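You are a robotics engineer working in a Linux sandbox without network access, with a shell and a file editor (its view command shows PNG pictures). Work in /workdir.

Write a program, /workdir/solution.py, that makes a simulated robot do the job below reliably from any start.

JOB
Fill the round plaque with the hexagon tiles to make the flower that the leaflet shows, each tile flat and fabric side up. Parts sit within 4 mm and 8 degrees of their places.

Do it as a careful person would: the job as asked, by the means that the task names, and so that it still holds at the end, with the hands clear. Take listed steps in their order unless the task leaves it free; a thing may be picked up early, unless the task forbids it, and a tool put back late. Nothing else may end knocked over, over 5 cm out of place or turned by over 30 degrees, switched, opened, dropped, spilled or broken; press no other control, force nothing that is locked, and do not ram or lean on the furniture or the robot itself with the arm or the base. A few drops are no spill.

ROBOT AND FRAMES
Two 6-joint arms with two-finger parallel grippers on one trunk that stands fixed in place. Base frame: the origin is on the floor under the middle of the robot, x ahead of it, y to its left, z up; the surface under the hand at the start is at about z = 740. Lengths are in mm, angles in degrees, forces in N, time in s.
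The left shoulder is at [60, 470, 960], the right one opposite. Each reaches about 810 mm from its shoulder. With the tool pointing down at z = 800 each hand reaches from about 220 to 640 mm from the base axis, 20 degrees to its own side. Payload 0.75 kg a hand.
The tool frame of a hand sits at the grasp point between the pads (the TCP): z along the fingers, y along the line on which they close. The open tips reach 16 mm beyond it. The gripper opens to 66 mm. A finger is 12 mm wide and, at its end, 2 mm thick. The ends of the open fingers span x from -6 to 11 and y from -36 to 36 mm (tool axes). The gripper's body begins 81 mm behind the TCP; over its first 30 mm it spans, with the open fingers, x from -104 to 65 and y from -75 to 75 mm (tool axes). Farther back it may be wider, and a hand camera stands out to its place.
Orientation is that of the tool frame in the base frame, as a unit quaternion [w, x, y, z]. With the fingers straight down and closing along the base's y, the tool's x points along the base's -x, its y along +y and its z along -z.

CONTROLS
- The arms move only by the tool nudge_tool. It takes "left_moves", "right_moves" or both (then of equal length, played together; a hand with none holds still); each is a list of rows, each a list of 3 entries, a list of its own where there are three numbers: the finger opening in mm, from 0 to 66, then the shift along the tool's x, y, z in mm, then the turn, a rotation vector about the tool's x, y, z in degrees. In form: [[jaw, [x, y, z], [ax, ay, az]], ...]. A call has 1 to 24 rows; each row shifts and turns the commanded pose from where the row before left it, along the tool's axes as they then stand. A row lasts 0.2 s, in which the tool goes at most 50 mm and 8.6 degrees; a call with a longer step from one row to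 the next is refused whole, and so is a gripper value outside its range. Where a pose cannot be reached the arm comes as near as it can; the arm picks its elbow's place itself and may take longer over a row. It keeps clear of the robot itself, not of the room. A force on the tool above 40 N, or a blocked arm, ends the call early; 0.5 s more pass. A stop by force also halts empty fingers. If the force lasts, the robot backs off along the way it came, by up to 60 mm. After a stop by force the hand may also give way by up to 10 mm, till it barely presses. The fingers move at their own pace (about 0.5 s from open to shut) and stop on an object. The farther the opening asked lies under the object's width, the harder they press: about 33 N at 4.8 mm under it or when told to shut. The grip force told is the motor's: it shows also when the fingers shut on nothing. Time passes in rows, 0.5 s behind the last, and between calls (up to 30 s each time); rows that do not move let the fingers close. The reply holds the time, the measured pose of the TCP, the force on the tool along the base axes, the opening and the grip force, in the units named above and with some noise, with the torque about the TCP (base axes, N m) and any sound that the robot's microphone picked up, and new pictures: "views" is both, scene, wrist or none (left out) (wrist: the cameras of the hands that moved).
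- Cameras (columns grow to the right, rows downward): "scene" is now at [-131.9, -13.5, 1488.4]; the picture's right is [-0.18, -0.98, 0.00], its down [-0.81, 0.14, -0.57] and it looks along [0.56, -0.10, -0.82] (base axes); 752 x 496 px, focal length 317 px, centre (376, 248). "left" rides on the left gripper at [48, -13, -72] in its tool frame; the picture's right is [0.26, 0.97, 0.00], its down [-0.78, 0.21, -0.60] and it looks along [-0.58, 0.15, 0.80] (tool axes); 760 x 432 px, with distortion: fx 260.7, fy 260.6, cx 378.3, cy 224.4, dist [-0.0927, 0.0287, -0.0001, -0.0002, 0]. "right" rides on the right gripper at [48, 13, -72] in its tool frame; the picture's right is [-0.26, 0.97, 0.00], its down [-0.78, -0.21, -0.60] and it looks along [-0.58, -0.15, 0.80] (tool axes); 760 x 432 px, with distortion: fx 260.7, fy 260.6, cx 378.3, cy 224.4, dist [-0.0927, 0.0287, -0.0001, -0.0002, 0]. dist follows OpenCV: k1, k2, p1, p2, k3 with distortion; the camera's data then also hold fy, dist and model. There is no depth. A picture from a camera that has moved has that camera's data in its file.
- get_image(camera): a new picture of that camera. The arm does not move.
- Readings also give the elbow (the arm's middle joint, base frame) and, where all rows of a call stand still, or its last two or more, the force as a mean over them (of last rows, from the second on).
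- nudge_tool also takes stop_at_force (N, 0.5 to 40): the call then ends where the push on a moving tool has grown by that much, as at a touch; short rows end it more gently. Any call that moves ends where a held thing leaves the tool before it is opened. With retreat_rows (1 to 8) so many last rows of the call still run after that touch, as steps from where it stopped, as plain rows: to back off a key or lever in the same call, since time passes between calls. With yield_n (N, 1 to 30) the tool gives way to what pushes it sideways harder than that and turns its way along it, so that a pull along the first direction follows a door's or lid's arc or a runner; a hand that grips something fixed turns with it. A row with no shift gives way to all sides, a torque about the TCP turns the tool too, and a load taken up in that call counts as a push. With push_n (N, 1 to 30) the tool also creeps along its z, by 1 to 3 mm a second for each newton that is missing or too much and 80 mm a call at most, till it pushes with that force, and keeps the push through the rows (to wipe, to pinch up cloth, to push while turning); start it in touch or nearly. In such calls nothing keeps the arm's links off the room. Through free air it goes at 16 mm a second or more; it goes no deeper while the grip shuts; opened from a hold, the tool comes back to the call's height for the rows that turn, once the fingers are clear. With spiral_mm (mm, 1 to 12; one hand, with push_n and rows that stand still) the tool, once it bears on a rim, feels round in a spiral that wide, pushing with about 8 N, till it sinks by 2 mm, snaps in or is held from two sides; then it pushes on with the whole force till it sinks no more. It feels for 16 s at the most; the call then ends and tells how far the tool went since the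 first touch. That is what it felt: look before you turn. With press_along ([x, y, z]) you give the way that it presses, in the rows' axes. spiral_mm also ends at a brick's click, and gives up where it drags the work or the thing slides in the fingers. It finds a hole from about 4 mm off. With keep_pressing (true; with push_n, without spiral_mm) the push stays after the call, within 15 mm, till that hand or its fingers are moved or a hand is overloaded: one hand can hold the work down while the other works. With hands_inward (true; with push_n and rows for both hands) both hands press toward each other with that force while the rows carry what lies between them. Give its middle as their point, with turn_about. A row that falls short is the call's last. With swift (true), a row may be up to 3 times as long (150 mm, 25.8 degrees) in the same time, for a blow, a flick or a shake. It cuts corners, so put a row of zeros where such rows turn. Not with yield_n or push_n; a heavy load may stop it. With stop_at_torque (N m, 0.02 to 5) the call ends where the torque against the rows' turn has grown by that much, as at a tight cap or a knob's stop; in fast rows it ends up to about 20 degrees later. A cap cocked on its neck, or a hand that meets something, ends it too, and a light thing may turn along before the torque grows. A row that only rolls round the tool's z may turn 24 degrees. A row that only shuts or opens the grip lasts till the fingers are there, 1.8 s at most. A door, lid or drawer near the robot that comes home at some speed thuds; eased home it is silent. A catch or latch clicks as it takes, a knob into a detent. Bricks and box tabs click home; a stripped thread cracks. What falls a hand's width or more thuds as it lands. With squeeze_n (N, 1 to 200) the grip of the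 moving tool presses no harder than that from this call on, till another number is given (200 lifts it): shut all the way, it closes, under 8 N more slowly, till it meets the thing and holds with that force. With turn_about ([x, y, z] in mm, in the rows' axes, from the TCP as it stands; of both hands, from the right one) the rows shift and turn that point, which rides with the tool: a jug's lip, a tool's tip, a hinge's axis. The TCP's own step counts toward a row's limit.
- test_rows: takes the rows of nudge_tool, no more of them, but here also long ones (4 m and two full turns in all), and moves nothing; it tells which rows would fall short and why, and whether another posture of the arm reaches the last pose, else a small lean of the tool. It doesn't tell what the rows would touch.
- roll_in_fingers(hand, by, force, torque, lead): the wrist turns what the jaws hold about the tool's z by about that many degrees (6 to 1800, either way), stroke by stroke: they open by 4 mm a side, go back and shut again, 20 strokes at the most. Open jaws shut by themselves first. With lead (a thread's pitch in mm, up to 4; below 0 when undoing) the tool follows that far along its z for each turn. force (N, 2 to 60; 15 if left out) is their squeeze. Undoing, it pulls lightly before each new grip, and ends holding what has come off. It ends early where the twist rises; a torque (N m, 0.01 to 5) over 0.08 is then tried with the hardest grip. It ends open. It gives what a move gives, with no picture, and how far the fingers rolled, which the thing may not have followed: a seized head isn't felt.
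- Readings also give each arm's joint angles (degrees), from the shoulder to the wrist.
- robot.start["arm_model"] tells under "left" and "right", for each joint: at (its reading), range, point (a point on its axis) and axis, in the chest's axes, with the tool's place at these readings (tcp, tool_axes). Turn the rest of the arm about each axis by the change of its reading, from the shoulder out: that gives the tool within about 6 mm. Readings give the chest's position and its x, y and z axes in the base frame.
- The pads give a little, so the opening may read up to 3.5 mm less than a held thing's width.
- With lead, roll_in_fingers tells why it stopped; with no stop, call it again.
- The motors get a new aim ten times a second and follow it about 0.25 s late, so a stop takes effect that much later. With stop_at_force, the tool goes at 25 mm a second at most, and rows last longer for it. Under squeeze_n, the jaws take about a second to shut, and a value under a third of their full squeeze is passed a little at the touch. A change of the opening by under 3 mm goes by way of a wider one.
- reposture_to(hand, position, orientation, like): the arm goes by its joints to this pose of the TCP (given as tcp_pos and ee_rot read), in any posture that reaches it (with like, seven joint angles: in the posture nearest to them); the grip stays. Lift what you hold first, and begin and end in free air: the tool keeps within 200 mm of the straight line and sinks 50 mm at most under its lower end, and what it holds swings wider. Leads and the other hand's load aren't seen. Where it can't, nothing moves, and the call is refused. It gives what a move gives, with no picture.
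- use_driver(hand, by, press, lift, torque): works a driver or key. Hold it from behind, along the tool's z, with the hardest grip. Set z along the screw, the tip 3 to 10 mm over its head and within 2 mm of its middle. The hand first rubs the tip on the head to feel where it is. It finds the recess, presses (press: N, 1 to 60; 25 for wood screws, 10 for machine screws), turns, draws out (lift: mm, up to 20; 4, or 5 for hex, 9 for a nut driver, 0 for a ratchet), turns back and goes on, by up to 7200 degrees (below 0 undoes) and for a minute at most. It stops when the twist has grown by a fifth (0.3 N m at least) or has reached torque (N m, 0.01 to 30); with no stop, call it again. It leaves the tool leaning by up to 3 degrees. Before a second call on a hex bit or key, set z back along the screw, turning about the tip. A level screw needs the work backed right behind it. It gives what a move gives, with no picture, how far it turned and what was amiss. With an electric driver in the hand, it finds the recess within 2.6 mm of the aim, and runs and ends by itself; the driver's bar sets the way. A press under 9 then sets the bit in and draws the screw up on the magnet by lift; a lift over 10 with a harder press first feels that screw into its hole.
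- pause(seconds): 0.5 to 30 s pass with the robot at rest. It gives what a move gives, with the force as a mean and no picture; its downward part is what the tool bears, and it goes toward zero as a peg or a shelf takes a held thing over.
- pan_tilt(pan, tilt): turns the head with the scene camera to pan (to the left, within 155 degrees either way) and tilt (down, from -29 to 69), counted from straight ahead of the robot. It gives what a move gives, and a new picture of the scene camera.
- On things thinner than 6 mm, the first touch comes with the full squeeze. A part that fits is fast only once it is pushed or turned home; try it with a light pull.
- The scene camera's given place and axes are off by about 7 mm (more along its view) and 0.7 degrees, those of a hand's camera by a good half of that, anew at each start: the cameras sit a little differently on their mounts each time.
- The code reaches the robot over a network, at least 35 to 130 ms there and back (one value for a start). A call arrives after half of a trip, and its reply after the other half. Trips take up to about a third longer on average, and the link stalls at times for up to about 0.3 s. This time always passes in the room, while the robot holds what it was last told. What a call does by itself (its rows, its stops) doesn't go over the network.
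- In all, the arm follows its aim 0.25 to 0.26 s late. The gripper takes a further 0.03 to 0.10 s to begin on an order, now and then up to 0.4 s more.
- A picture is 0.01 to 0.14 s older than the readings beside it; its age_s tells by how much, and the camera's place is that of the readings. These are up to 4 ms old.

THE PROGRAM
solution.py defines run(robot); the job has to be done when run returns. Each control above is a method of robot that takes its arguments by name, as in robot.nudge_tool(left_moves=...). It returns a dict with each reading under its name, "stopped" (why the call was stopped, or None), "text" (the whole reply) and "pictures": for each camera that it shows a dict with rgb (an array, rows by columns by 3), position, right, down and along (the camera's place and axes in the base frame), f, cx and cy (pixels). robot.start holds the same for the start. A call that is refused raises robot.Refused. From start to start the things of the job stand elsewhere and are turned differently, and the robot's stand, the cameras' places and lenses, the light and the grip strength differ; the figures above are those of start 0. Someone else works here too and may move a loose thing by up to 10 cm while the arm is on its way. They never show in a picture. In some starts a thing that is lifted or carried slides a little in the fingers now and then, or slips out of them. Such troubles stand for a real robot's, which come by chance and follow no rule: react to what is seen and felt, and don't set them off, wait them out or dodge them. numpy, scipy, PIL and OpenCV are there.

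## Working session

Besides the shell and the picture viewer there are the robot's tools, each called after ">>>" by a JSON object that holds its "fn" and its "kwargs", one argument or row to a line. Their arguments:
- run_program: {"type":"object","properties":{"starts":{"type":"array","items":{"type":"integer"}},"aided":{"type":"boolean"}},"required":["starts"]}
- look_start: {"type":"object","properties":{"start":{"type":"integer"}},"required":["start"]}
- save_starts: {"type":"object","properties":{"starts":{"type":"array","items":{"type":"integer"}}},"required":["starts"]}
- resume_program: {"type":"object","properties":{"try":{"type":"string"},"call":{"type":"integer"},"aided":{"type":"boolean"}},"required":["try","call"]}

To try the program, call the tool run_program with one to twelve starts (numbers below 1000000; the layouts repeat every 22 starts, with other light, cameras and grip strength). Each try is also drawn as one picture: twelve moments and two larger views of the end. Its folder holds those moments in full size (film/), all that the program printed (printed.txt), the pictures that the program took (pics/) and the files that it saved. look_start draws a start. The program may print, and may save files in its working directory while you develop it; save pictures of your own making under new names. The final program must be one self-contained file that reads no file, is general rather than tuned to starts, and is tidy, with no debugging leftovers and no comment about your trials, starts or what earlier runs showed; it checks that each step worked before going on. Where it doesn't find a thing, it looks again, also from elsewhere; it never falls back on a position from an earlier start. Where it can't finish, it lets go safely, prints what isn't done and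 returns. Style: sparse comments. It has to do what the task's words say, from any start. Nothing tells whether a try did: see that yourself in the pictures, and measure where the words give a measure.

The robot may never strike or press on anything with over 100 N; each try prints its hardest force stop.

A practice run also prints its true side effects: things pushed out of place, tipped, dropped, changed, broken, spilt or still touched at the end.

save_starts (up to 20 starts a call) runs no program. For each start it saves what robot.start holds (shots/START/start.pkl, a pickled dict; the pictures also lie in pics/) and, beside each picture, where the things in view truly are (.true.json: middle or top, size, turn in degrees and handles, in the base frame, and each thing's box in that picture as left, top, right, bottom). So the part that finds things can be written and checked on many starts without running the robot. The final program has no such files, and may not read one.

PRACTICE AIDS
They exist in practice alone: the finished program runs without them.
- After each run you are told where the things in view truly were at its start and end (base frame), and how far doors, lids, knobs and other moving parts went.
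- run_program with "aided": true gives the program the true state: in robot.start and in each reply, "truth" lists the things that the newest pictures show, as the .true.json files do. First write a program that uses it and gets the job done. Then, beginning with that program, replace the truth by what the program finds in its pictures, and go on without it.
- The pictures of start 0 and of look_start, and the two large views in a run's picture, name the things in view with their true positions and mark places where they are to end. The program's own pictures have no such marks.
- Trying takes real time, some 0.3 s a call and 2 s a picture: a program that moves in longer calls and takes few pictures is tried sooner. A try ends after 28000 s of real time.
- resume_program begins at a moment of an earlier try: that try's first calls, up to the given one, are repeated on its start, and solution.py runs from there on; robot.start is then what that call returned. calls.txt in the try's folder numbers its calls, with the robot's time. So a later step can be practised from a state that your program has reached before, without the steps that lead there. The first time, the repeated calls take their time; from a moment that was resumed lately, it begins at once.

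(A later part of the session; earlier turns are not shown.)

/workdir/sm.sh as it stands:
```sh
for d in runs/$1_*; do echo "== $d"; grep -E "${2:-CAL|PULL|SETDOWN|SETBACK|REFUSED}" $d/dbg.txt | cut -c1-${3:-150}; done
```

>>> {"fn": "run_program", "kwargs": {
  "starts": [15]
}}

```text
start 15: the program ran to its end; ended at 880 s after 566 calls; force stops 0; side effects: none; picture: runs/022_start15/film.png
truly, at the start (base frame, mm): hexagon tile middle [657.0, 223.0, 760.0], turned 64.0 degrees; hexagon tile middle [682.0, -191.0, 760.0], turned 53.0 degrees; hexagon tile middle [570.0, 282.0, 760.0], turned 162.0 degrees; hexagon tile middle [727.0, -320.0, 760.0], turned 20.0 degrees; hexagon tile middle [386.0, -258.0, 754.0], turned 55.0 degrees; hexagon tile middle [351.0, -180.0, 749.0], turned -20.0 degrees; hexagon tile middle [488.0, 254.0, 760.0], turned 33.0 degrees; hexagon tile middle [361.0, 398.0, 749.0], turned -29.0 degrees; hexagon tile middle [577.0, 170.0, 760.0], turned -173.0 degrees; hexagon tile middle [517.0, -172.0, 760.0], turned -118.0 degrees; hexagon tile middle [643.0, -272.0, 760.0], turned -74.0 degrees; hexagon tile middle [360.0, 167.0, 749.0], turned -57.0 degrees; hexagon tile middle [350.0, 239.0, 749.0], turned -175.0 degrees; hexagon tile middle [534.0, 448.0, 755.0], turned -149.0 degrees; hexagon tile middle [707.0, 375.0, 760.0], turned 54.0 degrees; hexagon tile middle [636.0, -388.0, 760.0], turned -26.0 degrees
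truly, at the end (base frame, mm): hexagon tile middle [611.0, 49.0, 776.0], turned 30.0 degrees; hexagon tile middle [455.0, -41.0, 776.0], turned 90.0 degrees; hexagon tile middle [533.0, 94.0, 776.0], turned 150.0 degrees; hexagon tile middle [533.0, -86.0, 776.0], turned 30.0 degrees; hexagon tile middle [611.0, -41.0, 776.0], turned -30.0 degrees; hexagon tile middle [455.0, 49.0, 776.0], turned -30.0 degrees; hexagon tile middle [571.0, 71.0, 776.0], turned 30.0 degrees; hexagon tile middle [494.0, 72.0, 776.0], turned -150.0 degrees; hexagon tile middle [611.0, 4.0, 776.0], turned -150.0 degrees; hexagon tile middle [494.0, -63.0, 776.0], turned -90.0 degrees; hexagon tile middle [572.0, -63.0, 776.0], turned -90.0 degrees; hexagon tile middle [455.0, 4.0, 776.0], turned -30.0 degrees; hexagon tile middle [573.0, 26.0, 776.0], turned -150.0 degrees; hexagon tile middle [493.0, 27.0, 776.0], turned 90.0 degrees; hexagon tile middle [532.0, -41.0, 776.0], turned 30.0 degrees; hexagon tile middle [532.0, 49.0, 776.0], turned 90.0 degrees
```

```bash
cd /workdir && sh sm.sh 022 "SETBACK|STOOD|TURNED|SETDOWN|PICK| t[4-9][0-9]\.| t1[0-9][0-9]\." 100 | head -70
```

```text
== runs/022_start15
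60 PICK right green [396.0 -252.0 762.0] y0.0 t0.0 5
87 PICK right green [354.0 -179.8 750.0] y10.9 t2.7 2
123 PICK left green [576.0 282.0 762.0] y0.0 t0.0 1
148 PICK left green [657.0 222.0 762.0] y0.0 t0.0 0
168 PICK right green [732.0 -312.0 762.0] y0.0 t0.0 4
190 PICK right green [690.0 -186.0 762.0] y0.0 t0.0 3
206 SETDOWN right [468.0 -228.0 762.0] y5.6 t0.0
206 PICK right green [468.0 -228.0 762.0] y5.6 t0.0 3
230 PICK left blue [360.0 387.0 762.0] y0.0 t0.0 8
262 PICK left blue [363.0 165.0 762.0] y0.0 t0.0 9
286 PICK left blue [489.0 254.4 758.8] y4.4 t0.1 7
315 PICK right blue [520.7 -168.1 757.8] y-27.2 t0.1 10
339 PICK left blue [578.8 171.3 759.1] y-22.0 t0.1 6
361 PICK right blue [647.3 -270.3 755.8] y14.9 t7.1 11
385 PICK left red [351.2 240.2 746.8] y-24.0 t0.1 12
407 PICK left red [531.0 441.0 762.0] y0.0 t0.0 13
434 PICK left red [705.0 372.0 762.0] y0.0 t0.0 14
454 PICK right pink [438.0 -360.0 762.0] y0.0 t0.0 16
481 PICK left pink [363.0 21.0 762.0] y0.0 t0.0 17
511 PICK right pink [641.8 -386.4 757.2] y4.5 t0.1 15
541 PICK right yellow [534.5 -273.6 757.3] y24.5 t0.0 18
```

```bash
cd /workdir && wc -l p/*.py && cat p/5_job.py
```

```text
  121 p/1_geom.py
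  360 p/2_vision.py
  242 p/3_arm.py
  189 p/4_table.py
  586 p/5_job.py
   73 p/dev.py
   53 p/ex5.py
   18 p/ex6.py
   28 p/ex7.py
   13 p/ex8.py
   25 p/ex9.py
 1708 total
# ---------------------------------------------------------------- the job

SHUT, EASED, READY = 38.0, 52.0, 58.0
SHALLOW, DEEP = 8.0, 13.5
MAX_PULL = 44.0
# Lean of the tool, how far behind the tile's middle it grips, and what that costs.
GRIPS = ((35, 0, 0), (40, 0, 0.5), (28, 0, 1.5), (40, 5, 2), (42, 9, 4), (46, 12, 9), (16, 0, 3))
OFFERING = np.array([39, 45, 99, 156, 69, 156]) * DEG  # joint angles for holding a tile out to the other hand


def opening_for(grasp):
    return min(2 * abs(prism(APOTHEM, HALF) @ grasp[:3, 1]).max() + READY - 2 * APOTHEM, OPEN)


class Job:
    def __init__(self, robot):
        self.robot = robot
        self.arms = [Arm(robot, "left"), Arm(robot, "right")]
        self.table = Table()
        self.scene_shift = np.zeros(3)
        self.pulled = np.zeros(3)
        self.setbacks = 0
        self.fumbled = False
        self.chance = np.random.default_rng(0)

    def use(self, arm):
        for other in self.arms:
            if other is not arm:
                other.park()

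    def nearest(self, frame):
        return sorted(self.arms, key=lambda arm: arm.reach(frame[:3, 3]))

    # ------------------------------------------------------------ looking

    def scene(self):
        self.use(None)
        picture = self.robot.pan_tilt(pan=(0, 8, -8)[self.setbacks // 3 % 3], tilt=48)["pictures"]["scene"]
        axes = np.c_[picture["right"], picture["down"], picture["along"]]
        return View(picture, pose(picture["position"] + self.scene_shift, axes), colour_cast(picture["rgb"]))

    def hover(self, arm, place, height, short=15.0):
        """Take a picture from so far short of a place, or from as near as is safe."""
        bearing = arm.bearing(place)
        over = (*(arm.shoulder + np.clip(arm.reach(place) - short, 340, 660) * toward(bearing))[:2], height)
        asides = np.roll((35, 25, 50, 15), -(self.setbacks // 2))
        tools = [tool_at(over, bearing + aside * DEG * arm.inward) for aside in asides]
        tools = [tool for tool in tools if arm.leeway(tool) > 2]
        if not tools:
            raise Setback(f"the {arm.side} arm cannot reach")
        self.use(arm)
        arm.jaw = OPEN
        arm.travel(max(tools, key=lambda tool: min(self.table.room(tool, OPEN), 3)))
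        return arm.look()

    def calibrate(self):
        """Find each camera's mount from the fingers, and the joints' offsets from views of the plaque."""
        middle = Plan(self.scene(), RIM_Z - 4).plaque()
        if middle is None:
            raise Setback("no plaque is to be seen")
        sights = []
        for index, arm in enumerate(self.arms):
            self.use(arm)
            mounts, far = [], min(arm.reach(middle), 670)
            for reach, swing, aside, height in ((far - 10, 0, 25, 880), (far - 80, 3, 60, 850),
                                                (far - 80, -3, 20, 850), (far + 10, 0, 20, 825)):
                bearing = arm.bearing(middle) + swing * DEG * arm.inward
                over = arm.shoulder + (reach - 5 * self.setbacks) * toward(bearing)
                arm.travel(tool_at((*over[:2], height), bearing + aside * DEG * arm.inward))
                view = arm.look()
                fingers = fit_fingers(view, arm.tool, arm.opening)
                if fingers.share > 0.7 - 0.04 * self.setbacks:
                    mounts.append(to_twist(inverse(fingers.frame) @ arm.tool))
                    view.hide(finger_bodies(fingers.frame, arm.opening))
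                starts = [place for place in (Plan(view, RIM_Z, 4.0).plaque(), middle) if place is not None]
                found = max((fit_plaque(view, pose(place, about_z(turn * DEG)), {}, (30, 30, 20, 6, 6, 8),
                                        (25, 15, 8, 4, 2, 2)) for place in starts for turn in (0, -15, 15, 30)),
                            key=lambda found: found.hits)
                if found.share > 0.6 and found.hits > 60:
                    sights.append((index, arm.joints, inverse(view.frame) @ found.frame))
            if not mounts or sum(sight[0] == index for sight in sights) < 2:
                raise Setback(f"the {arm.side} camera does not show the plaque and the fingers well")
            arm.mount = from_twist(np.median(mounts, axis=0)) @ arm.mount

        def plaque(guess):
            return pose((*guess[:2], RIM_Z), about_z(wrap(guess[2], 60) * DEG))

        def misses(guess):
            offsets, twists = guess[3:].reshape(2, 6), []
            for index, joints, sight in sights:
                arm = self.arms[index]
                seen = inverse(plaque(guess)) @ arm.forward(joints + offsets[index] * DEG) @ arm.mount @ sight
                twists.append(to_twist(squared(seen)) / np.repeat([0.5, 0.2 * DEG], 3))
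            return np.r_[np.ravel(twists), (offsets / [1, 0.6, 0.6, 3, 2, 3]).ravel()]

        result = least_squares(misses, np.r_[middle[:2], np.zeros(13)], loss="soft_l1", f_scale=3)
        if abs(result.fun).max() > 14:
            raise Setback("the views of the plaque do not agree")
        for arm, offsets in zip(self.arms, result.x[3:].reshape(2, 6)):
            arm.offsets = offsets * DEG
        self.scene_shift[:2] += result.x[:2] - middle[:2]
        view = self.scene()
        self.table.plaque = plaque(result.x)
        self.table.survey(view)

    def inspect(self):
        for arm in sorted(self.arms, key=lambda arm: arm.parked):
            self.table.review(self.hover(arm, self.table.plaque[:3, 3], 850, 30))

    def search(self, colour):
        """Look over the table with the hand cameras until a tile of this colour shows."""
        for arm in self.arms:
            for bearing, reach in ((55, 480), (30, 660), (25, 430), (0, 660), (-5, 430)):
                if self.table.supply(colour):
                    return
                place = arm.shoulder + reach * toward(bearing * DEG * arm.inward)
                self.table.notice(self.hover(arm, place, 880, 50), place, 180)

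    # ------------------------------------------------------------ planning

    def laying_pose(self, held, cell, turn, shift):
        return self.table.plaque @ pose(CELLS[cell] + shift, about_z(turn)) @ inverse(held)

    def turns_for(self, arm, held, cell):
        """The turns with which a tile held like this fits the cell, each with the arm's leeway."""
        upright = tool_at((0, 0, 0), 0.0) @ held
        square = squared(upright)
        roll, pitch, yaw = abs(to_twist(square)[3:]) / DEG
        if cell is None or max(roll, pitch - 2, yaw) > 11 or carry(inverse(held), FINGERTIP)[2] < -2.5:
            return {}
        turns = np.array([60, 120]) * DEG * arm.inward + yaw_of(upright) - yaw_of(square)
        return {turn: arm.leeway(*(self.laying_pose(held, cell, turn, lift * UP) for lift in (3, 45)))
                for turn in turns}

    def laying_leeway(self, arm, cell, held=None):
        """The arm's leeway for laying a tile in the cell; if none is given, with the grip that reaches farthest."""
        if held is None:
            held = inverse(tool_at((-9, 0, HALF - SHALLOW), 0.0, 42))
        return max(self.turns_for(arm, held, cell).values(), default=-np.inf)

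    def takers(self, cell):
        leeways = [self.laying_leeway(arm, cell) for arm in self.arms]
        return [arm for arm, leeway in zip(self.arms, leeways) if leeway >= min(5, max(leeways))]

    def grasp_for(self, arm, tile, cell, like=None):
        """The cheapest grasp of the tile as (cost, tool pose). One fit for laying it in the cell is preferred."""
        place, best = tile.frame[:3, 3], (np.inf, None)
        deep = np.clip(place[2] + HALF - MAT_Z + 2 + 4 * self.fumbled, SHALLOW + 1, DEEP)
        for turn in range(0, 360, 10):
            closing = tile.frame[:3, :3] @ toward((turn + 90) * DEG)
            heading = np.arctan2(-closing[0], closing[1])
            aside = wrap(heading - arm.bearing(place)) * arm.inward / DEG
            if not -70 < aside < 120:
                continue
            level = pose(place, np.c_[toward(heading), closing, np.cross(toward(heading), closing)])
            least = {0: 0, 30: 8}.get(turn % 60, 14) + abs(aside - 40) / 30 + 3 * (aside < 0) + 10 * abs(closing[2])
            if like is None:
                least += self.chance.uniform(0, 3 * max(self.setbacks - 2, 0))
            else:
                least += (1 + 3 * self.setbacks) * (abs(like[:3, 1] @ closing) < 0.95)
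            for (lean, back, extra), depth in product(GRIPS, (SHALLOW, deep)):
                tool = level @ tool_at((-back * (turn % 60 == 0), 0, HALF - depth), 0.0, lean)
                slant = np.arccos(-tool[:3, 2] @ tile.frame[:3, 2]) / DEG
                cost = least + extra + 20 * (self.fumbled and depth == SHALLOW) + max(slant - 47, 0)
                path = [shifted(tool, lift * UP) for lift in range(0, 101, 20)]
                if cost > best[0] or arm.leeway(*path) < 0:
                    continue
                bend = min(abs(arm.posture(stop)[4]) for stop in path) / DEG
                room = self.table.room(tool, opening_for(inverse(tile.frame) @ tool), tile)
                cost += 3 * max(2.5 - arm.leeway(tool), 0) + max(18 - bend, 0) ** 2 / 20
                cost += 3 * max(4 - room, 0) + 6 * max(1 - room, 0)
                leeway = self.laying_leeway(arm, cell, inverse(tool) @ tile.frame) if turn % 60 == 0 else 0
                cost += 1.5 * max(5 - leeway, 0) if leeway > 1.6 else 12 + 3 * (depth == SHALLOW)
                if cost < best[0]:
                    best = cost, tool
        return best

    def next_task(self, colour):
        """Share the loose tiles of a colour out among its open cells, and choose a pair."""
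        table = self.table
        self.search(colour)
        tiles, cells = table.supply(colour), table.open_cells(colour)
        if not tiles:
            raise Setback(f"no {colour} tile is to be seen")

        def cost(tile, cell):
            if table.on_plaque(tile):
                return apart(tile.frame, table.seat(cell)) * 10 - 5000
            reach = min(arm.reach(tile.frame[:3, 3]) for arm in self.takers(cell))
            return reach + 300 * (reach > 680)

        costs = np.array([[cost(tile, cell) for cell in cells] for tile in tiles])
        row, column = min(zip(*linear_sum_assignment(costs)), key=lambda pair: costs[pair])
        return tiles[row], cells[column]

    # ------------------------------------------------------------ handling tiles

    def follow(self, tile, found):
        if found.share < 0.5 or found.hits < 12 or apart(found.frame, tile.frame) > 20:
            raise Setback(f"the {tile.colour} tile is not where it was")
        tile.frame = found.frame

    def pick(self, arm, tile, cell):
        table, place = self.table, tile.frame[:3, 3]

        def choose(like=None):
            tool = self.grasp_for(arm, tile, cell, like)[1]
            if tool is None:
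                raise Setback(f"the {tile.colour} tile is out of reach")
            return tool

        side_view = self.hover(arm, place, 825, (65, 40)[self.setbacks // 2 % 2])
        seen = [other for other in table.notice(side_view, place, 125) if other.colour in (tile.colour, "card")]
        if not seen:
            table.false_leads.append(tile.frame)
            raise Setback(f"the {tile.colour} tile is not where it was")
        tile = min(seen, key=lambda other: apart(other.frame, pose(place)))
        tool = choose()
        arm.travel(shifted(tool, 35 * UP))
        self.follow(tile, locate(arm.look(), tile, [tile.frame[2, 3]], side_view))
        grasp = inverse(tile.frame) @ choose(tool)
        arm.jaw = opening_for(grasp)
        arm.move(shifted(tile.frame @ grasp, 30 * UP), shifted(tile.frame @ grasp, 2 * UP), stride=8)
        self.follow(tile, fit_tile(arm.look(), tile.colour, tile.frame, (4, 4, 3, 1, 1, 6), (10, 5, 3, 2)))
        arm.settle(tile.frame @ grasp, 1.5, 0.8)
        if carry(arm.tool, FINGERTIP)[2] > tile.frame[2, 3] + HALF - 4:
            raise Setback(f"the fingers do not get down beside the {tile.colour} tile")
        table.loose.remove(tile)
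        self.grip(arm, tile)
        arm.move(raised(shifted(arm.tool, 25 * UP), TRAVEL_Z - 10), stride=15)
        self.check_held(arm)

    def grip(self, arm, tile):
        arm.held = Tile(tile.colour, inverse(arm.tool) @ tile.frame)
        arm.held.frame[1, 3] = 0
        arm.set_jaw(SHUT)
        self.fumbled = arm.opening < SHUT + 2
        self.check_grip(arm)

    def check_grip(self, arm):
        if arm.opening < SHUT + 2:
            arm.held = None
            raise Setback("the fingers hold no tile")

    def check_held(self, arm, least=0.5):
        """Measure how the tile sits in the fingers. Gives the view, with that tile masked."""
        view = arm.look()
        self.check_grip(arm)
        found = refit_tile(view, arm.held.colour, arm.tool @ arm.held.frame)
        if found.share > 0.5:
            arm.held.frame = inverse(arm.tool) @ found.frame
        if found.share < least:
            raise Setback("the tile sits askew in the fingers")
        view.clear = view.without([carry(arm.tool @ arm.held.frame, prism(APOTHEM + 0.3, HALF))])
        return view

    def turn_over(self, giver):
        """Pass the tile to the other hand, which takes it from the other side. Gives that arm."""
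        taker = next(arm for arm in self.arms if arm is not giver)

        def grasp(turn, back):
            return tile.frame @ tool_at((HALF - SHALLOW + back) * UP, turn * DEG)

        for arm in self.arms:
            arm.travel(arm.standby(10 * DEG * arm.inward))
            arm.offering = True
        giver.sweep(OFFERING * giver.signs - giver.offsets)
        self.check_held(giver, 0)
        tile = Tile(giver.held.colour, giver.tool @ giver.held.frame @ pose(axes=about_y(np.pi)))
        free = [turn for turn in range(0, 360, 60) if abs(grasp(turn, 0)[:3, 1] @ giver.tool[:3, 1]) < 0.92]
        turn = max(free, key=lambda turn: taker.leeway(grasp(turn, 0), grasp(turn, 80)))
        taker.set_jaw(OPEN)
        taker.sweep(taker.solve(grasp(turn, 80)))
        for back in (60, 25, 2):
            taker.move(grasp(turn, back), stride=8)
            view = taker.look()
            tile.colour = max(TILE_COLOURS + ["card"], key=lambda colour: face_share(view, colour, tile.frame))
            self.follow(tile, refit_tile(view, tile.colour, tile.frame))
        taker.settle(grasp(turn, 0), 1.0, 1.0)
        self.grip(taker, tile)
        giver.held = None
        giver.set_jaw(OPEN)
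        giver.move(shifted(giver.tool, -60 * tile.frame[:3, 2]), stride=12)
        self.use(taker)
        taker.bend_inward()
        self.check_held(taker)
        return taker

    def bare_place(self, arm, taker, cell, keep_off):
        """Where the arm can put its tile so that the taker can pick it up well: (tool pose, tile)."""
        table, held = self.table, arm.held
        places = table.plan.points[::4, ::4][table.bare[::4, ::4]]
        cost = 0.2 * length(places - arm.tool[:3, 3]) + 3 * np.maximum(abs(taker.reach(places) - 530) - 80, 0)
        cost += 50 * np.maximum(arm.reach(places) - 670, 0) + 50 * np.maximum(320 - places[:, 0], 0)
        for frame in (table.plaque, *keep_off):
            cost += 50 * np.maximum(PLAQUE_RADIUS + 50 - length(places[:, :2] - frame[:2, 3]), 0)
        for tile in table.loose:
            cost += 50 * np.maximum(80 - length(places[:, :2] - tile.frame[:2, 3]), 0)
        lean = min(range(10, 43, 2), key=lambda lean: tilt_of(tool_at((0, 0, 0), 0.0, lean) @ held.frame))
        options = []
        for index in cost.argsort()[:40]:
            for aside in (35, 20, 50, 65):
                tool = tool_at(places[index], arm.bearing(places[index]) + aside * DEG * arm.inward, lean)
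                tool = shifted(tool, (TABLE_Z - carry(tool @ held.frame, prism(APOTHEM, HALF))[:, 2].min()) * UP)
                if arm.leeway(tool, shifted(tool, 80 * UP)) > 6:
                    tile = Tile(held.colour, pose(places[index], about_z(yaw_of(tool @ held.frame))))
                    awkward = min(self.grasp_for(taker, tile, cell)[0], 40) + 4 * max(3 - table.room(tool, READY), 0)
                    options.append((cost[index] / 20 + awkward, tool, tile))
            if len(options) > 12:
                break
        if not options:
            raise Setback("there is no bare place for a tile")
        return min(options, key=lambda option: option[0])[1:]

    def set_down(self, arm, taker, cell=None, keep_off=()):
        for _ in range(3):
            tool, tile = self.bare_place(arm, taker, cell, keep_off)
            arm.travel(shifted(tool, 60 * UP))
            self.table.notice(self.check_held(arm, 0), tile.frame[:3, 3], 80)
            if all(apart(other.frame, tile.frame) > 58 for other in self.table.loose):
                arm.move(shifted(tool, 16 * UP), stride=12)
                arm.move(shifted(tool, 3 * UP), stride=4)
                self.release(arm, min(arm.opening + 14, OPEN))
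                self.table.loose.append(tile)
                return tile
        raise Setback("there is no bare place for a tile")

    def release(self, arm, opening):
        arm.held = None
        arm.set_jaw(opening)
        arm.move(shifted(arm.tool, 35 * UP), stride=12)

    def lay(self, arm, cell):
        table = self.table
        inner = None not in BEYOND[cell]
        brink = 2 * HALF if any(other in table.laid for other in BEYOND[cell]) else RECESS

        def tool(shift, lift):
            return self.laying_pose(arm.held.frame, cell, turn, shift + lift * UP)

        def lowest(turn):
            """How near the floor the tile can get before the fingers meet the rim or a neighbour."""
            return next((lift for lift in np.arange(3, 13, 0.5)
                         if table.room(self.laying_pose(arm.held.frame, cell, turn, lift * UP), EASED) > 0.7), 13)

        def measure():
            view = self.check_held(arm)
            table.find_plaque(view)
            if length(to_twist(inverse(gripped) @ arm.held.frame)[3:]) > 12 * DEG:
                raise Setback("the tile has turned in the fingers")
            return view

        gripped = arm.held.frame
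        turns = self.turns_for(arm, gripped, cell)
        turn = max(turns, key=lambda turn: min(turns[turn], 4) + (inner or lowest(turn) <= 5))
        arm.travel(tool(0, 40))
        view = measure()
        for other in BEYOND[cell]:
            if other in table.laid:
                table.check_cell(view, other)
        for attempt in range(6):
            low = lowest(turn)
            packs = inner or low <= 5
            entry = table.entry(cell, 2.5 if packs else 0.8) + 0.8 * (attempt > 1) * toward(2.1 * attempt)
            arm.move(tool(entry, brink + 4), stride=6)
            measure()
            arm.settle(tool(entry, brink + 2.5), 0.6, 1.5)
            arm.move(tool(entry, low), stride=3)
            measure()
            lift = (inverse(table.seat(cell)) @ arm.tool @ arm.held.frame)[2, 3]
            if lift < (RECESS - 2 if packs and not inner else 2 * HALF - 4.5):
                break
        else:
            raise Setback(f"the {arm.held.colour} tile does not go in")
        if not packs:
            arm.settle(tool(entry, low), 0.7, 2.0)
        elif RADII[cell]:
            arm.move(tool(unit(CELLS[cell] * [1, 1, 0]) * (2.2 if inner else 1.4), low), stride=1.5)
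        self.release(arm, EASED)
        self.confirm(arm, cell)

    def confirm(self, arm, cell):
        view = arm.look()
        self.table.laid.pop(cell, None)
        self.table.find_plaque(view)
        if not self.table.check_cell(view, cell):
            raise Setback(f"a {CELL_COLOURS[cell]} tile does not sit flat in its place")

    def deliver(self, tile, cell):
        """Bring a tile to its cell, by way of bare places where one grip or one arm cannot do it."""
        if self.table.on_plaque(tile):
            view = self.hover(self.nearest(tile.frame)[0], tile.frame[:3, 3], 828, 0)
            self.table.find_plaque(view)
            if self.table.check_cell(view, cell):
                return
        for _ in range(4):
            nearest = self.nearest(tile.frame)
            taker = min(self.takers(cell), key=nearest.index)
            arm = taker if taker.reach(tile.frame[:3, 3]) < 680 else nearest[0]
            self.pick(arm, tile, cell)
            if arm.held.colour == "card":
                arm = self.turn_over(arm)
            if arm.held.colour != CELL_COLOURS[cell]:
                self.set_down(arm, arm)
                return
            if self.laying_leeway(arm, cell, arm.held.frame) > 0.8:
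                self.lay(arm, cell)
                return
            tile = self.set_down(arm, taker, cell)
        raise Setback(f"no good grip on the {tile.colour} tile")

    def shove(self, edge, way, distance, depth):
        """Push an upper edge along with shut fingers that reach so deep below it, all in the plaque's frame."""
        table, options = self.table, []
        for arm in self.arms:
            for aside in range(15, 80, 10):
                heading = arm.bearing(carry(table.plaque, edge)) + aside * DEG * arm.inward - yaw_of(table.plaque)
                tool = tool_at((0, 0, 0), heading)
                points = carry(tool, finger_points(0, np.arange(0, 20, 0.5)))
                points = points[points[:, 2] < depth]
                front = points[points @ way > (points @ way).max() - 0.5].mean(0)
                touch = shifted(tool, edge - front * [1, 1, 0] - depth * UP)
                path = [shifted(touch, by) for by in (40 * UP - 6 * way, -6 * way, distance * way, (distance - 4) * way)]
                if arm.leeway(*(table.plaque @ stop for stop in path)) > 1:
                    cost = arm.parked - toward(heading) @ way + 4 * max(2 - table.room(table.plaque @ path[1], 0), 0)
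                    options.append((cost, arm, path))
        if not options:
            raise Setback("what is to be pushed is out of reach")
        _, arm, (above, start, end, back) = min(options, key=lambda option: option[0])
        self.use(arm)
        arm.travel(table.plaque @ above)
        table.find_plaque(arm.look())
        arm.set_jaw(0.0)
        arm.move(table.plaque @ shifted(above, -10 * UP), table.plaque @ shifted(start, 2 * UP), stride=8)
        arm.settle(table.plaque @ start, 1.5, 1.0)
        arm.move(table.plaque @ end, stride=3)
        arm.move(table.plaque @ back, table.plaque @ shifted(back, 40 * UP), stride=10)
        arm.set_jaw(OPEN)
        return arm

    def snug(self, cell):
        """Push a tile outward into its place."""
        way, seat = unit(CELLS[cell] * [1, 1, 0]), self.table.laid[cell][:3, 3]
        edge = seat - way * min(APOTHEM / across(way), CORNER - 1) + (HALF - 2) * UP
        self.confirm(self.shove(edge, way, RADII[cell] - seat @ way + 2, 7.0), cell)

    # ------------------------------------------------------------ the plaque

    def least_leeway(self):
        return min((max(self.laying_leeway(arm, cell) for arm in self.arms) for cell in self.table.open_cells()),
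                   default=np.inf)

    def crowding(self, plaque):
        return [tile for tile in self.table.loose
                if apart(tile.frame, plaque) < min(PLAQUE_RADIUS + 42, apart(tile.frame, self.table.plaque))]

    def best_pull(self):
        """The least pull that brings all open cells well within reach: (corner cell to grip at, distance)."""
        table, options = self.table, []
        plaque = table.plaque
        for corner in range(6):
            way = plaque[:3, :3] @ SIDES[corner] * [1, 1, 0]
            if way[0] > -0.5 or (corner in table.laid and BEYOND[corner][corner - 3] in table.laid):
                continue
            for distance in range(6, 130, 2):
                table.plaque = goal = shifted(plaque, distance * way)
                leeway = self.least_leeway()
                table.plaque = plaque
                cost = distance + 10 * len(self.crowding(goal)) + 6 * max(9 - leeway, 0) + 1000 * (leeway < 2.5)
                options.append((cost + 200 * (length(self.pulled + distance * way) > MAX_PULL), corner, distance))
                if leeway > 9:
                    break
        if not options:
            raise Setback("a cell is out of reach")
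        return min(options)[1:]

    def bring_near(self):
        """Slide the plaque nearer by its rim."""
        table = self.table
        corner, distance = self.best_pull()
        way = table.plaque[:3, :3] @ SIDES[corner] * [1, 1, 0]
        track = [shifted(table.plaque, part * distance * way) for part in (0.5, 1)]
        for tile in self.crowding(track[-1]):
            arm = self.nearest(tile.frame)[0]
            self.pick(arm, tile, None)
            self.set_down(arm, arm, keep_off=track)
        width = PLAQUE_RADIUS - 2 * PITCH + (APOTHEM if corner in table.laid else -WALL)
        opening = min(width + 18, OPEN)

        def grip(arm):
            return table.plaque @ tool_at((PLAQUE_RADIUS - width / 2) * SIDES[corner] - 6 * UP,
                                          (30 + 60 * corner - 90 * arm.inward) * DEG)

        arms = [arm for arm in self.nearest(shifted(table.plaque, PLAQUE_RADIUS * way))
                if arm.leeway(*(shifted(grip(arm), by) for by in (0, 50 * UP, (distance + 20) * way))) > 3]
        if not arms:
            raise Setback("the plaque is out of reach")
        arm = max(arms, key=lambda arm: min(table.room(grip(arm), opening), 1))
        self.use(arm)
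        arm.jaw = opening
        arm.travel(shifted(grip(arm), 50 * UP))
        expected = table.plaque
        table.find_plaque(arm.look())
        if apart(table.plaque, expected) > 15:
            raise Setback("the plaque is not where it was")
        arm.move(shifted(grip(arm), 30 * UP), shifted(grip(arm), 2 * UP), stride=8)
        arm.settle(grip(arm), 1.5, 0.8)
        arm.set_jaw(width - 8)
        start, before, lead = arm.tool, table.plaque, 0.0
        for _ in range(3):
            rest = distance - (arm.tool[:3, 3] - start[:3, 3]) @ way
            if rest > 1.5:
                lead = min(lead + rest, distance + 20)
                arm.move(shifted(start, lead * way), stride=4)
        self.release(arm, opening)
        self.track_plaque(arm, before, distance * way)

    def track_plaque(self, arm, before, shift):
        self.table.plaque = shifted(before, shift)
        self.table.find_plaque(self.hover(arm, self.table.plaque[:3, 3], 850))
        self.pulled += (self.table.plaque[:3, 3] - before[:3, 3]) * [1, 1, 0]

    def put_back(self):
        """Push the plaque back toward where it stood, if it was pulled far."""
        for _ in range(5):
            if length(self.pulled) < MAX_PULL + 3:
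                return
            before, distance = self.table.plaque, min(length(self.pulled), 45)
            way = -unit(self.pulled @ before[:3, :3] * [1, 1, 0])
            self.track_plaque(self.shove(-PLAQUE_RADIUS * way, way, distance, 13.0), before, -distance * unit(self.pulled))
        raise Setback("the plaque does not go back")

    # ------------------------------------------------------------ the course of the work

    def lay_next(self):
        table = self.table
        for cell in table.jutting():
            self.snug(cell)
        if self.least_leeway() < (1.7 if self.pulled.any() or table.laid else 6):
            self.bring_near()
        if table.open_cells():
            self.deliver(*self.next_task(CELL_COLOURS[table.open_cells()[0]]))

    def let_go(self):
        for arm in self.arms:
            if arm.held or not arm.parked and arm.command is not None:
                arm.set_jaw(arm.jaw)
                if arm.held and arm.opening > SHUT + 2:
                    self.set_down(arm, arm)
                else:
                    self.release(arm, min(arm.jaw + 16, OPEN))

    def persist(self, step):
        """Do a step. After a setback let go, look at everything afresh and try it again."""
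        for self.setbacks in range(10):
            try:
                if self.setbacks and self.table.plaque is not None:
                    self.let_go()
                    self.table.survey(self.scene())
                    self.inspect()
                return step()
            except Setback as setback:
                print(f"Looking again: {setback}.")
        raise Setback("too many setbacks in a row")

    def work(self):
        self.persist(self.calibrate)
        for _ in range(2 * len(CELLS)):
            self.persist(self.lay_next)
            if not self.table.open_cells():
                self.persist(self.inspect)
            if not self.table.open_cells():
                break
        self.persist(self.put_back)


def run(robot):
    job = Job(robot)
    try:
        job.work()
    except Setback as setback:
        print(f"Giving up: {setback}.")
        job.let_go()
    job.use(None)
    if job.table.open_cells():
        print("Not done:", ", ".join(CELL_COLOURS[cell] for cell in job.table.open_cells()))
```

```bash
cd /workdir && cat p/3_arm.py
```

```text
# ---------------------------------------------------------------- the arms

UPPER_ARM, FOREARM, HAND = np.array([59.55, 0.0, 300.0]), 300.0, 199.75
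JOINT_RANGE = np.array([[-90, -60, 13.5, -40, 4, -5], [110, 69, 170, 171, 104, 172]])
OPEN = 66.0
FINGERTIP = np.array([-0.54, 0.0, 16.0])  # the corner that is lowest when the tool leans
TRAVEL_Z, SWING_RADIUS = 835.0, 620.0


def tool_at(fingertip, heading, lean=35):
    return pose(fingertip, leaning(heading, lean * DEG)) @ pose(-FINGERTIP)


def raised(tool, height):
    return shifted(tool, max(height - tool[2, 3], 0) * UP)


class Arm:
    """One arm with its hand and camera. Poses are true ones: the readings' errors are taken out."""

    def __init__(self, robot, side):
        self.robot, self.side = robot, side
        self.inward = 1 if side == "right" else -1
        self.shoulder = np.array([60.0, -470.0 * self.inward, 960.0])
        self.signs = np.array([self.inward, 1, 1, self.inward, 1, self.inward])
        right = unit(np.array([-0.2557 * self.inward, 0.9667, 0]))
        down = unit(np.cross([-0.5767, -0.1527 * self.inward, 0.8025], right))
        self.mount = pose((48.4, 12.8 * self.inward, -72.4), np.c_[right, down, np.cross(right, down)])
        self.offsets = np.zeros(6)
        self.trim = np.zeros((3, 6))
        self.cast = None
        self.command = None
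        self.parked = self.offering = False
        self.held = None
        self.jaw = OPEN
        self.read(robot.start)

    def chain(self, joints):
        """The tool's pose at these joint angles, and how it moves with each of them."""
        upper = about_z(joints[0]) @ about_y(joints[1])
        fore = upper @ about_y(joints[2])
        hand = fore @ about_z(joints[3]) @ about_y(joints[4])
        elbow = self.shoulder + upper @ UPPER_ARM
        wrist = elbow + fore[:, 2] * FOREARM
        place = wrist + hand[:, 2] * HAND
        axes = np.array([UP, upper[:, 1], upper[:, 1], fore[:, 2], hand[:, 1], hand[:, 2]])
        levers = place - np.array([self.shoulder, self.shoulder, elbow, wrist, wrist, wrist])
        return pose(place, hand @ about_z(joints[5])), np.hstack([np.cross(axes, levers), axes]).T

    def forward(self, joints):
        return self.chain(joints)[0]

    def posture(self, tool):
        """The joint readings that put the tool at this pose."""
        wrist = tool[:3, 3] - tool[:3, 2] * HAND - self.shoulder
        upper, kink = length(UPPER_ARM), np.arctan2(UPPER_ARM[0], UPPER_ARM[2])
        bend = np.arccos(np.clip((wrist @ wrist - upper ** 2 - FOREARM ** 2) / (2 * upper * FOREARM), -1, 1))
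        swing = np.arctan2(wrist[1], wrist[0])
        pitch = (np.arctan2(length(wrist[:2]), wrist[2]) - kink
                 - np.arctan2(FOREARM * np.sin(bend), upper + FOREARM * np.cos(bend)))
        hand = (about_z(swing) @ about_y(pitch + bend + kink)).T @ tool[:3, :3]
        joints = np.array([swing, pitch, bend + kink, np.arctan2(hand[1, 2], hand[0, 2]), tilt_of(hand),
                           np.arctan2(hand[2, 1], -hand[2, 0])])
        if np.sin((joints[5] - self.offsets[5]) * self.inward + 5 * DEG) < 0:  # the wrist has to bend outward
            joints += [0, 0, 0, np.pi, -2 * joints[4], np.pi]
        return wrap(joints - self.offsets)

    def leeway(self, *tools):
        """How many degrees the joints stay from their limits at these poses; below zero if out of reach."""
        angles = np.array([self.posture(tool) for tool in tools]) * self.signs / DEG
        angles[:, 4] *= np.sign(angles[0, 4])
        return min((angles - JOINT_RANGE[0]).min(), (JOINT_RANGE[1] - angles).min())

    def solve(self, tool):
        if self.leeway(tool) < -0.8:
            raise Setback(f"the {self.side} arm cannot reach")
        return self.posture(tool)

    def bearing(self, place):
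        return np.arctan2(place[1] - self.shoulder[1], place[0] - self.shoulder[0])

    def reach(self, place):
        return length(place[..., :2] - self.shoulder[:2])

    def read(self, reply):
        """Take in a reply. The tool's reading is finer than the joints', so it refines them."""
        joints = np.array(reply[self.side + "_joint angles"])[[0, 1, 3, 4, 5, 6]] * self.signs * DEG
        tool, slopes = self.chain(joints)
        turn = Rotation.from_quat(np.roll(reply[self.side + "_ee_rot"], -1)) * Rotation.from_matrix(tool[:3, :3].T)
        miss = np.r_[reply[self.side + "_tcp_pos"] - tool[:3, 3], turn.as_rotvec()]
        weighted = slopes.T / np.repeat([0.12, 0.1 * DEG], 3) ** 2
        self.joints = joints + np.linalg.solve(weighted @ slopes + np.eye(6) / (0.04 * DEG) ** 2, weighted @ miss)
        self.opening = reply[self.side + "_gripper_width"]
        self.bears = reply[self.side + "_wrist_force"][2] > 14
        if reply.get("stopped") or any("out of reach" in key for key in reply):
            self.command = self.forward(self.joints)
            raise Setback((reply.get("stopped") or f"the {self.side} arm fell short").split(";")[0])

    @property
    def tool(self):
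        return self.forward(self.joints + self.offsets)

    def call(self, control, **arguments):
        try:
            return control(**arguments)
        except self.robot.Refused as refusal:
            self.command = self.forward(self.joints)
            raise Setback(f"a move was refused ({refusal})") from refusal

    def nudge(self, rows, **options):
        reply = self.call(self.robot.nudge_tool, **{self.side + "_moves": rows}, **options)
        self.read(reply)
        return reply

    def look(self):
        reply = self.nudge([[self.jaw, [0, 0, 0], [0, 0, 0]]], views="wrist")
        picture = reply["pictures"][self.side]
        self.cast = colour_cast(picture["rgb"], self.cast)
        view = View(picture, self.tool @ self.mount, self.cast)
        view.hide(finger_bodies(self.tool, self.opening, 2.0 if self.held else 0.7))
        return view

    def aim(self, joints, way):
        """The command that brings the joints here, moving that way, against their sag and friction."""
        tool = self.forward(joints)
        out = self.reach(tool[:3, 3] - tool[:3, 2] * HAND)
        sag = np.array([0, 0.0025 * out, 0.5, 0, 0, 0])
        friction = np.array([0.17, 0.2 + 0.0014 * out, 0.42, 0.12, 0.22, 0.1])
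        return joints + (way * friction - sag) * DEG + self.trim[way, range(6)]

    def repose(self, joints):
        command = self.forward(joints)
        quaternion = np.roll(Rotation.from_matrix(command[:3, :3]).as_quat(), 1)
        reply = self.call(self.robot.reposture_to, hand=self.side, position=command[:3, 3].tolist(),
                          orientation=quaternion.tolist(), like=np.insert(joints * self.signs / DEG, 2, 0).tolist())
        self.command = command
        self.read(reply)

    def play(self, commands):
        rows = []
        for command in commands:
            start, twist = self.command, to_twist(inverse(self.command) @ command)
            count = int(max(length(twist[:3]) / 49, length(twist[3:]) / (8.4 * DEG))) + 1
            for part in np.arange(1, count + 1) / count:
                step = to_twist(inverse(self.command) @ start @ from_twist(twist * part))
                shift, turn = step[:3].round(1), (step[3:] / DEG).round(2)
                rows.append([self.jaw, shift.tolist(), turn.tolist()])
                self.command = self.command @ from_twist(np.r_[shift, turn * DEG])
        for first in range(0, len(rows), 24):
            self.nudge(rows[first:first + 24])

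    def sweep(self, joints):
        """Turn all joints evenly to these angles, which may take the wrist through its straight posture."""
        start, change = self.joints, joints - self.joints
        count = int(abs(change).max() / (3 * DEG)) + 1
        way = np.sign(change).astype(int)
        self.parked = False
        self.play([self.forward(self.aim(start + change * min(k / count, 1), way)) for k in range(1, count + 2)])

    def between(self, start, end, part):
        """A pose on the way from start to end that swings about the shoulder."""
        bearings = [self.bearing(frame[:3, 3]) for frame in (start, end)]
        first, last = (inverse(pose(self.shoulder, about_z(b))) @ frame for b, frame in zip(bearings, (start, end)))
        bearing = bearings[0] + part * (bearings[1] - bearings[0])
        return pose(self.shoulder, about_z(bearing)) @ first @ from_twist(part * to_twist(inverse(first) @ last))

    def move(self, *stops, stride=30.0):
        """Go through these poses, by at most the stride in each row."""
        commands, tool, before = [], self.tool, self.joints
        for stop in stops:
            twist = to_twist(inverse(tool) @ stop)
            count = int(np.ceil(max(length(twist[:3]) / stride, length(twist[3:]) / (6.5 * DEG)) - 1e-6))
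            for k in range(count):
                joints = self.solve(self.between(tool, stop, (k + 1) / count))
                commands.append(self.forward(self.aim(joints, np.sign(joints - before).astype(int))))
                before = joints
            tool = stop
        self.parked = False
        self.play(commands + commands[-1:])

    def bent_inward(self, tool):
        return pose(tool[:3, 3], leaning(self.bearing(tool[:3, 3]) + 30 * DEG * self.inward, 38 * DEG))

    def standby(self, bearing):
        return self.bent_inward(pose(self.shoulder + 460 * toward(bearing) - 40 * UP))

    def bend_inward(self):
        """Bring the wrist back to its usual posture."""
        if self.offering:
            self.sweep(self.solve(self.standby(10 * DEG * self.inward)))
            self.offering = False
        elif self.joints[4] < 0:
            self.move(raised(self.tool, TRAVEL_Z))
            self.sweep(self.solve(self.bent_inward(raised(self.tool, TRAVEL_Z + 25))))

    def travel(self, goal):
        """Rise, swing round drawn in clear of the leaflet, and come to the goal."""
        def drawn_in(tool):
            return shifted(tool, min(SWING_RADIUS - self.reach(tool[:3, 3]), 0) * toward(self.bearing(tool[:3, 3])))

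        if self.posture(goal)[4] < 0:
            self.travel(self.bent_inward(raised(goal, TRAVEL_Z + 15)))
            self.sweep(self.solve(raised(goal, TRAVEL_Z + 15)))
            self.move(goal)
            return
        self.bend_inward()
        tool = self.tool
        swing = [drawn_in(raised(tool, TRAVEL_Z)), drawn_in(raised(goal, np.clip(tool[2, 3], TRAVEL_Z, 890)))]
        self.move(raised(tool, TRAVEL_Z - 10), *(swing if apart(tool, goal) > 100 else ()),
                  raised(goal, TRAVEL_Z - 10), goal)

    def step(self, goal):
        """One short, exact move in free air. What it misses by teaches the joints' friction."""
        joints = self.solve(goal)
        way = (np.sign(joints - self.joints) * (abs(joints - self.joints) > 0.015 * DEG)).astype(int)
        self.repose(self.aim(joints, way))
        self.trim[way, range(6)] += 0.25 * abs(way) * np.clip(joints - self.joints, -0.2 * DEG, 0.2 * DEG)
        self.trim = np.clip(self.trim, -0.5 * DEG, 0.5 * DEG)

    def settle(self, goal, within, height):
        for _ in range(6):
            miss = carry(goal, FINGERTIP) - carry(self.tool, FINGERTIP)
            if self.bears or (length(miss[:2]) < within and abs(miss[2]) < height):
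                return
            self.step(goal)

    def set_jaw(self, jaw):
        self.jaw = jaw
        self.play([self.forward(self.aim(self.joints, np.zeros(6, int)))] * 3)

    def park(self):
        if self.parked:
            return
        goal = self.bent_inward(pose(self.shoulder + 400 * toward(-25 * DEG * self.inward) + 30 * UP))
        if self.command is None:
            self.repose(self.solve(goal))
        else:
            self.bend_inward()
            self.move(raised(self.tool, TRAVEL_Z), self.standby(self.bearing(self.tool[:3, 3])), goal, stride=40)
        self.parked = True
```

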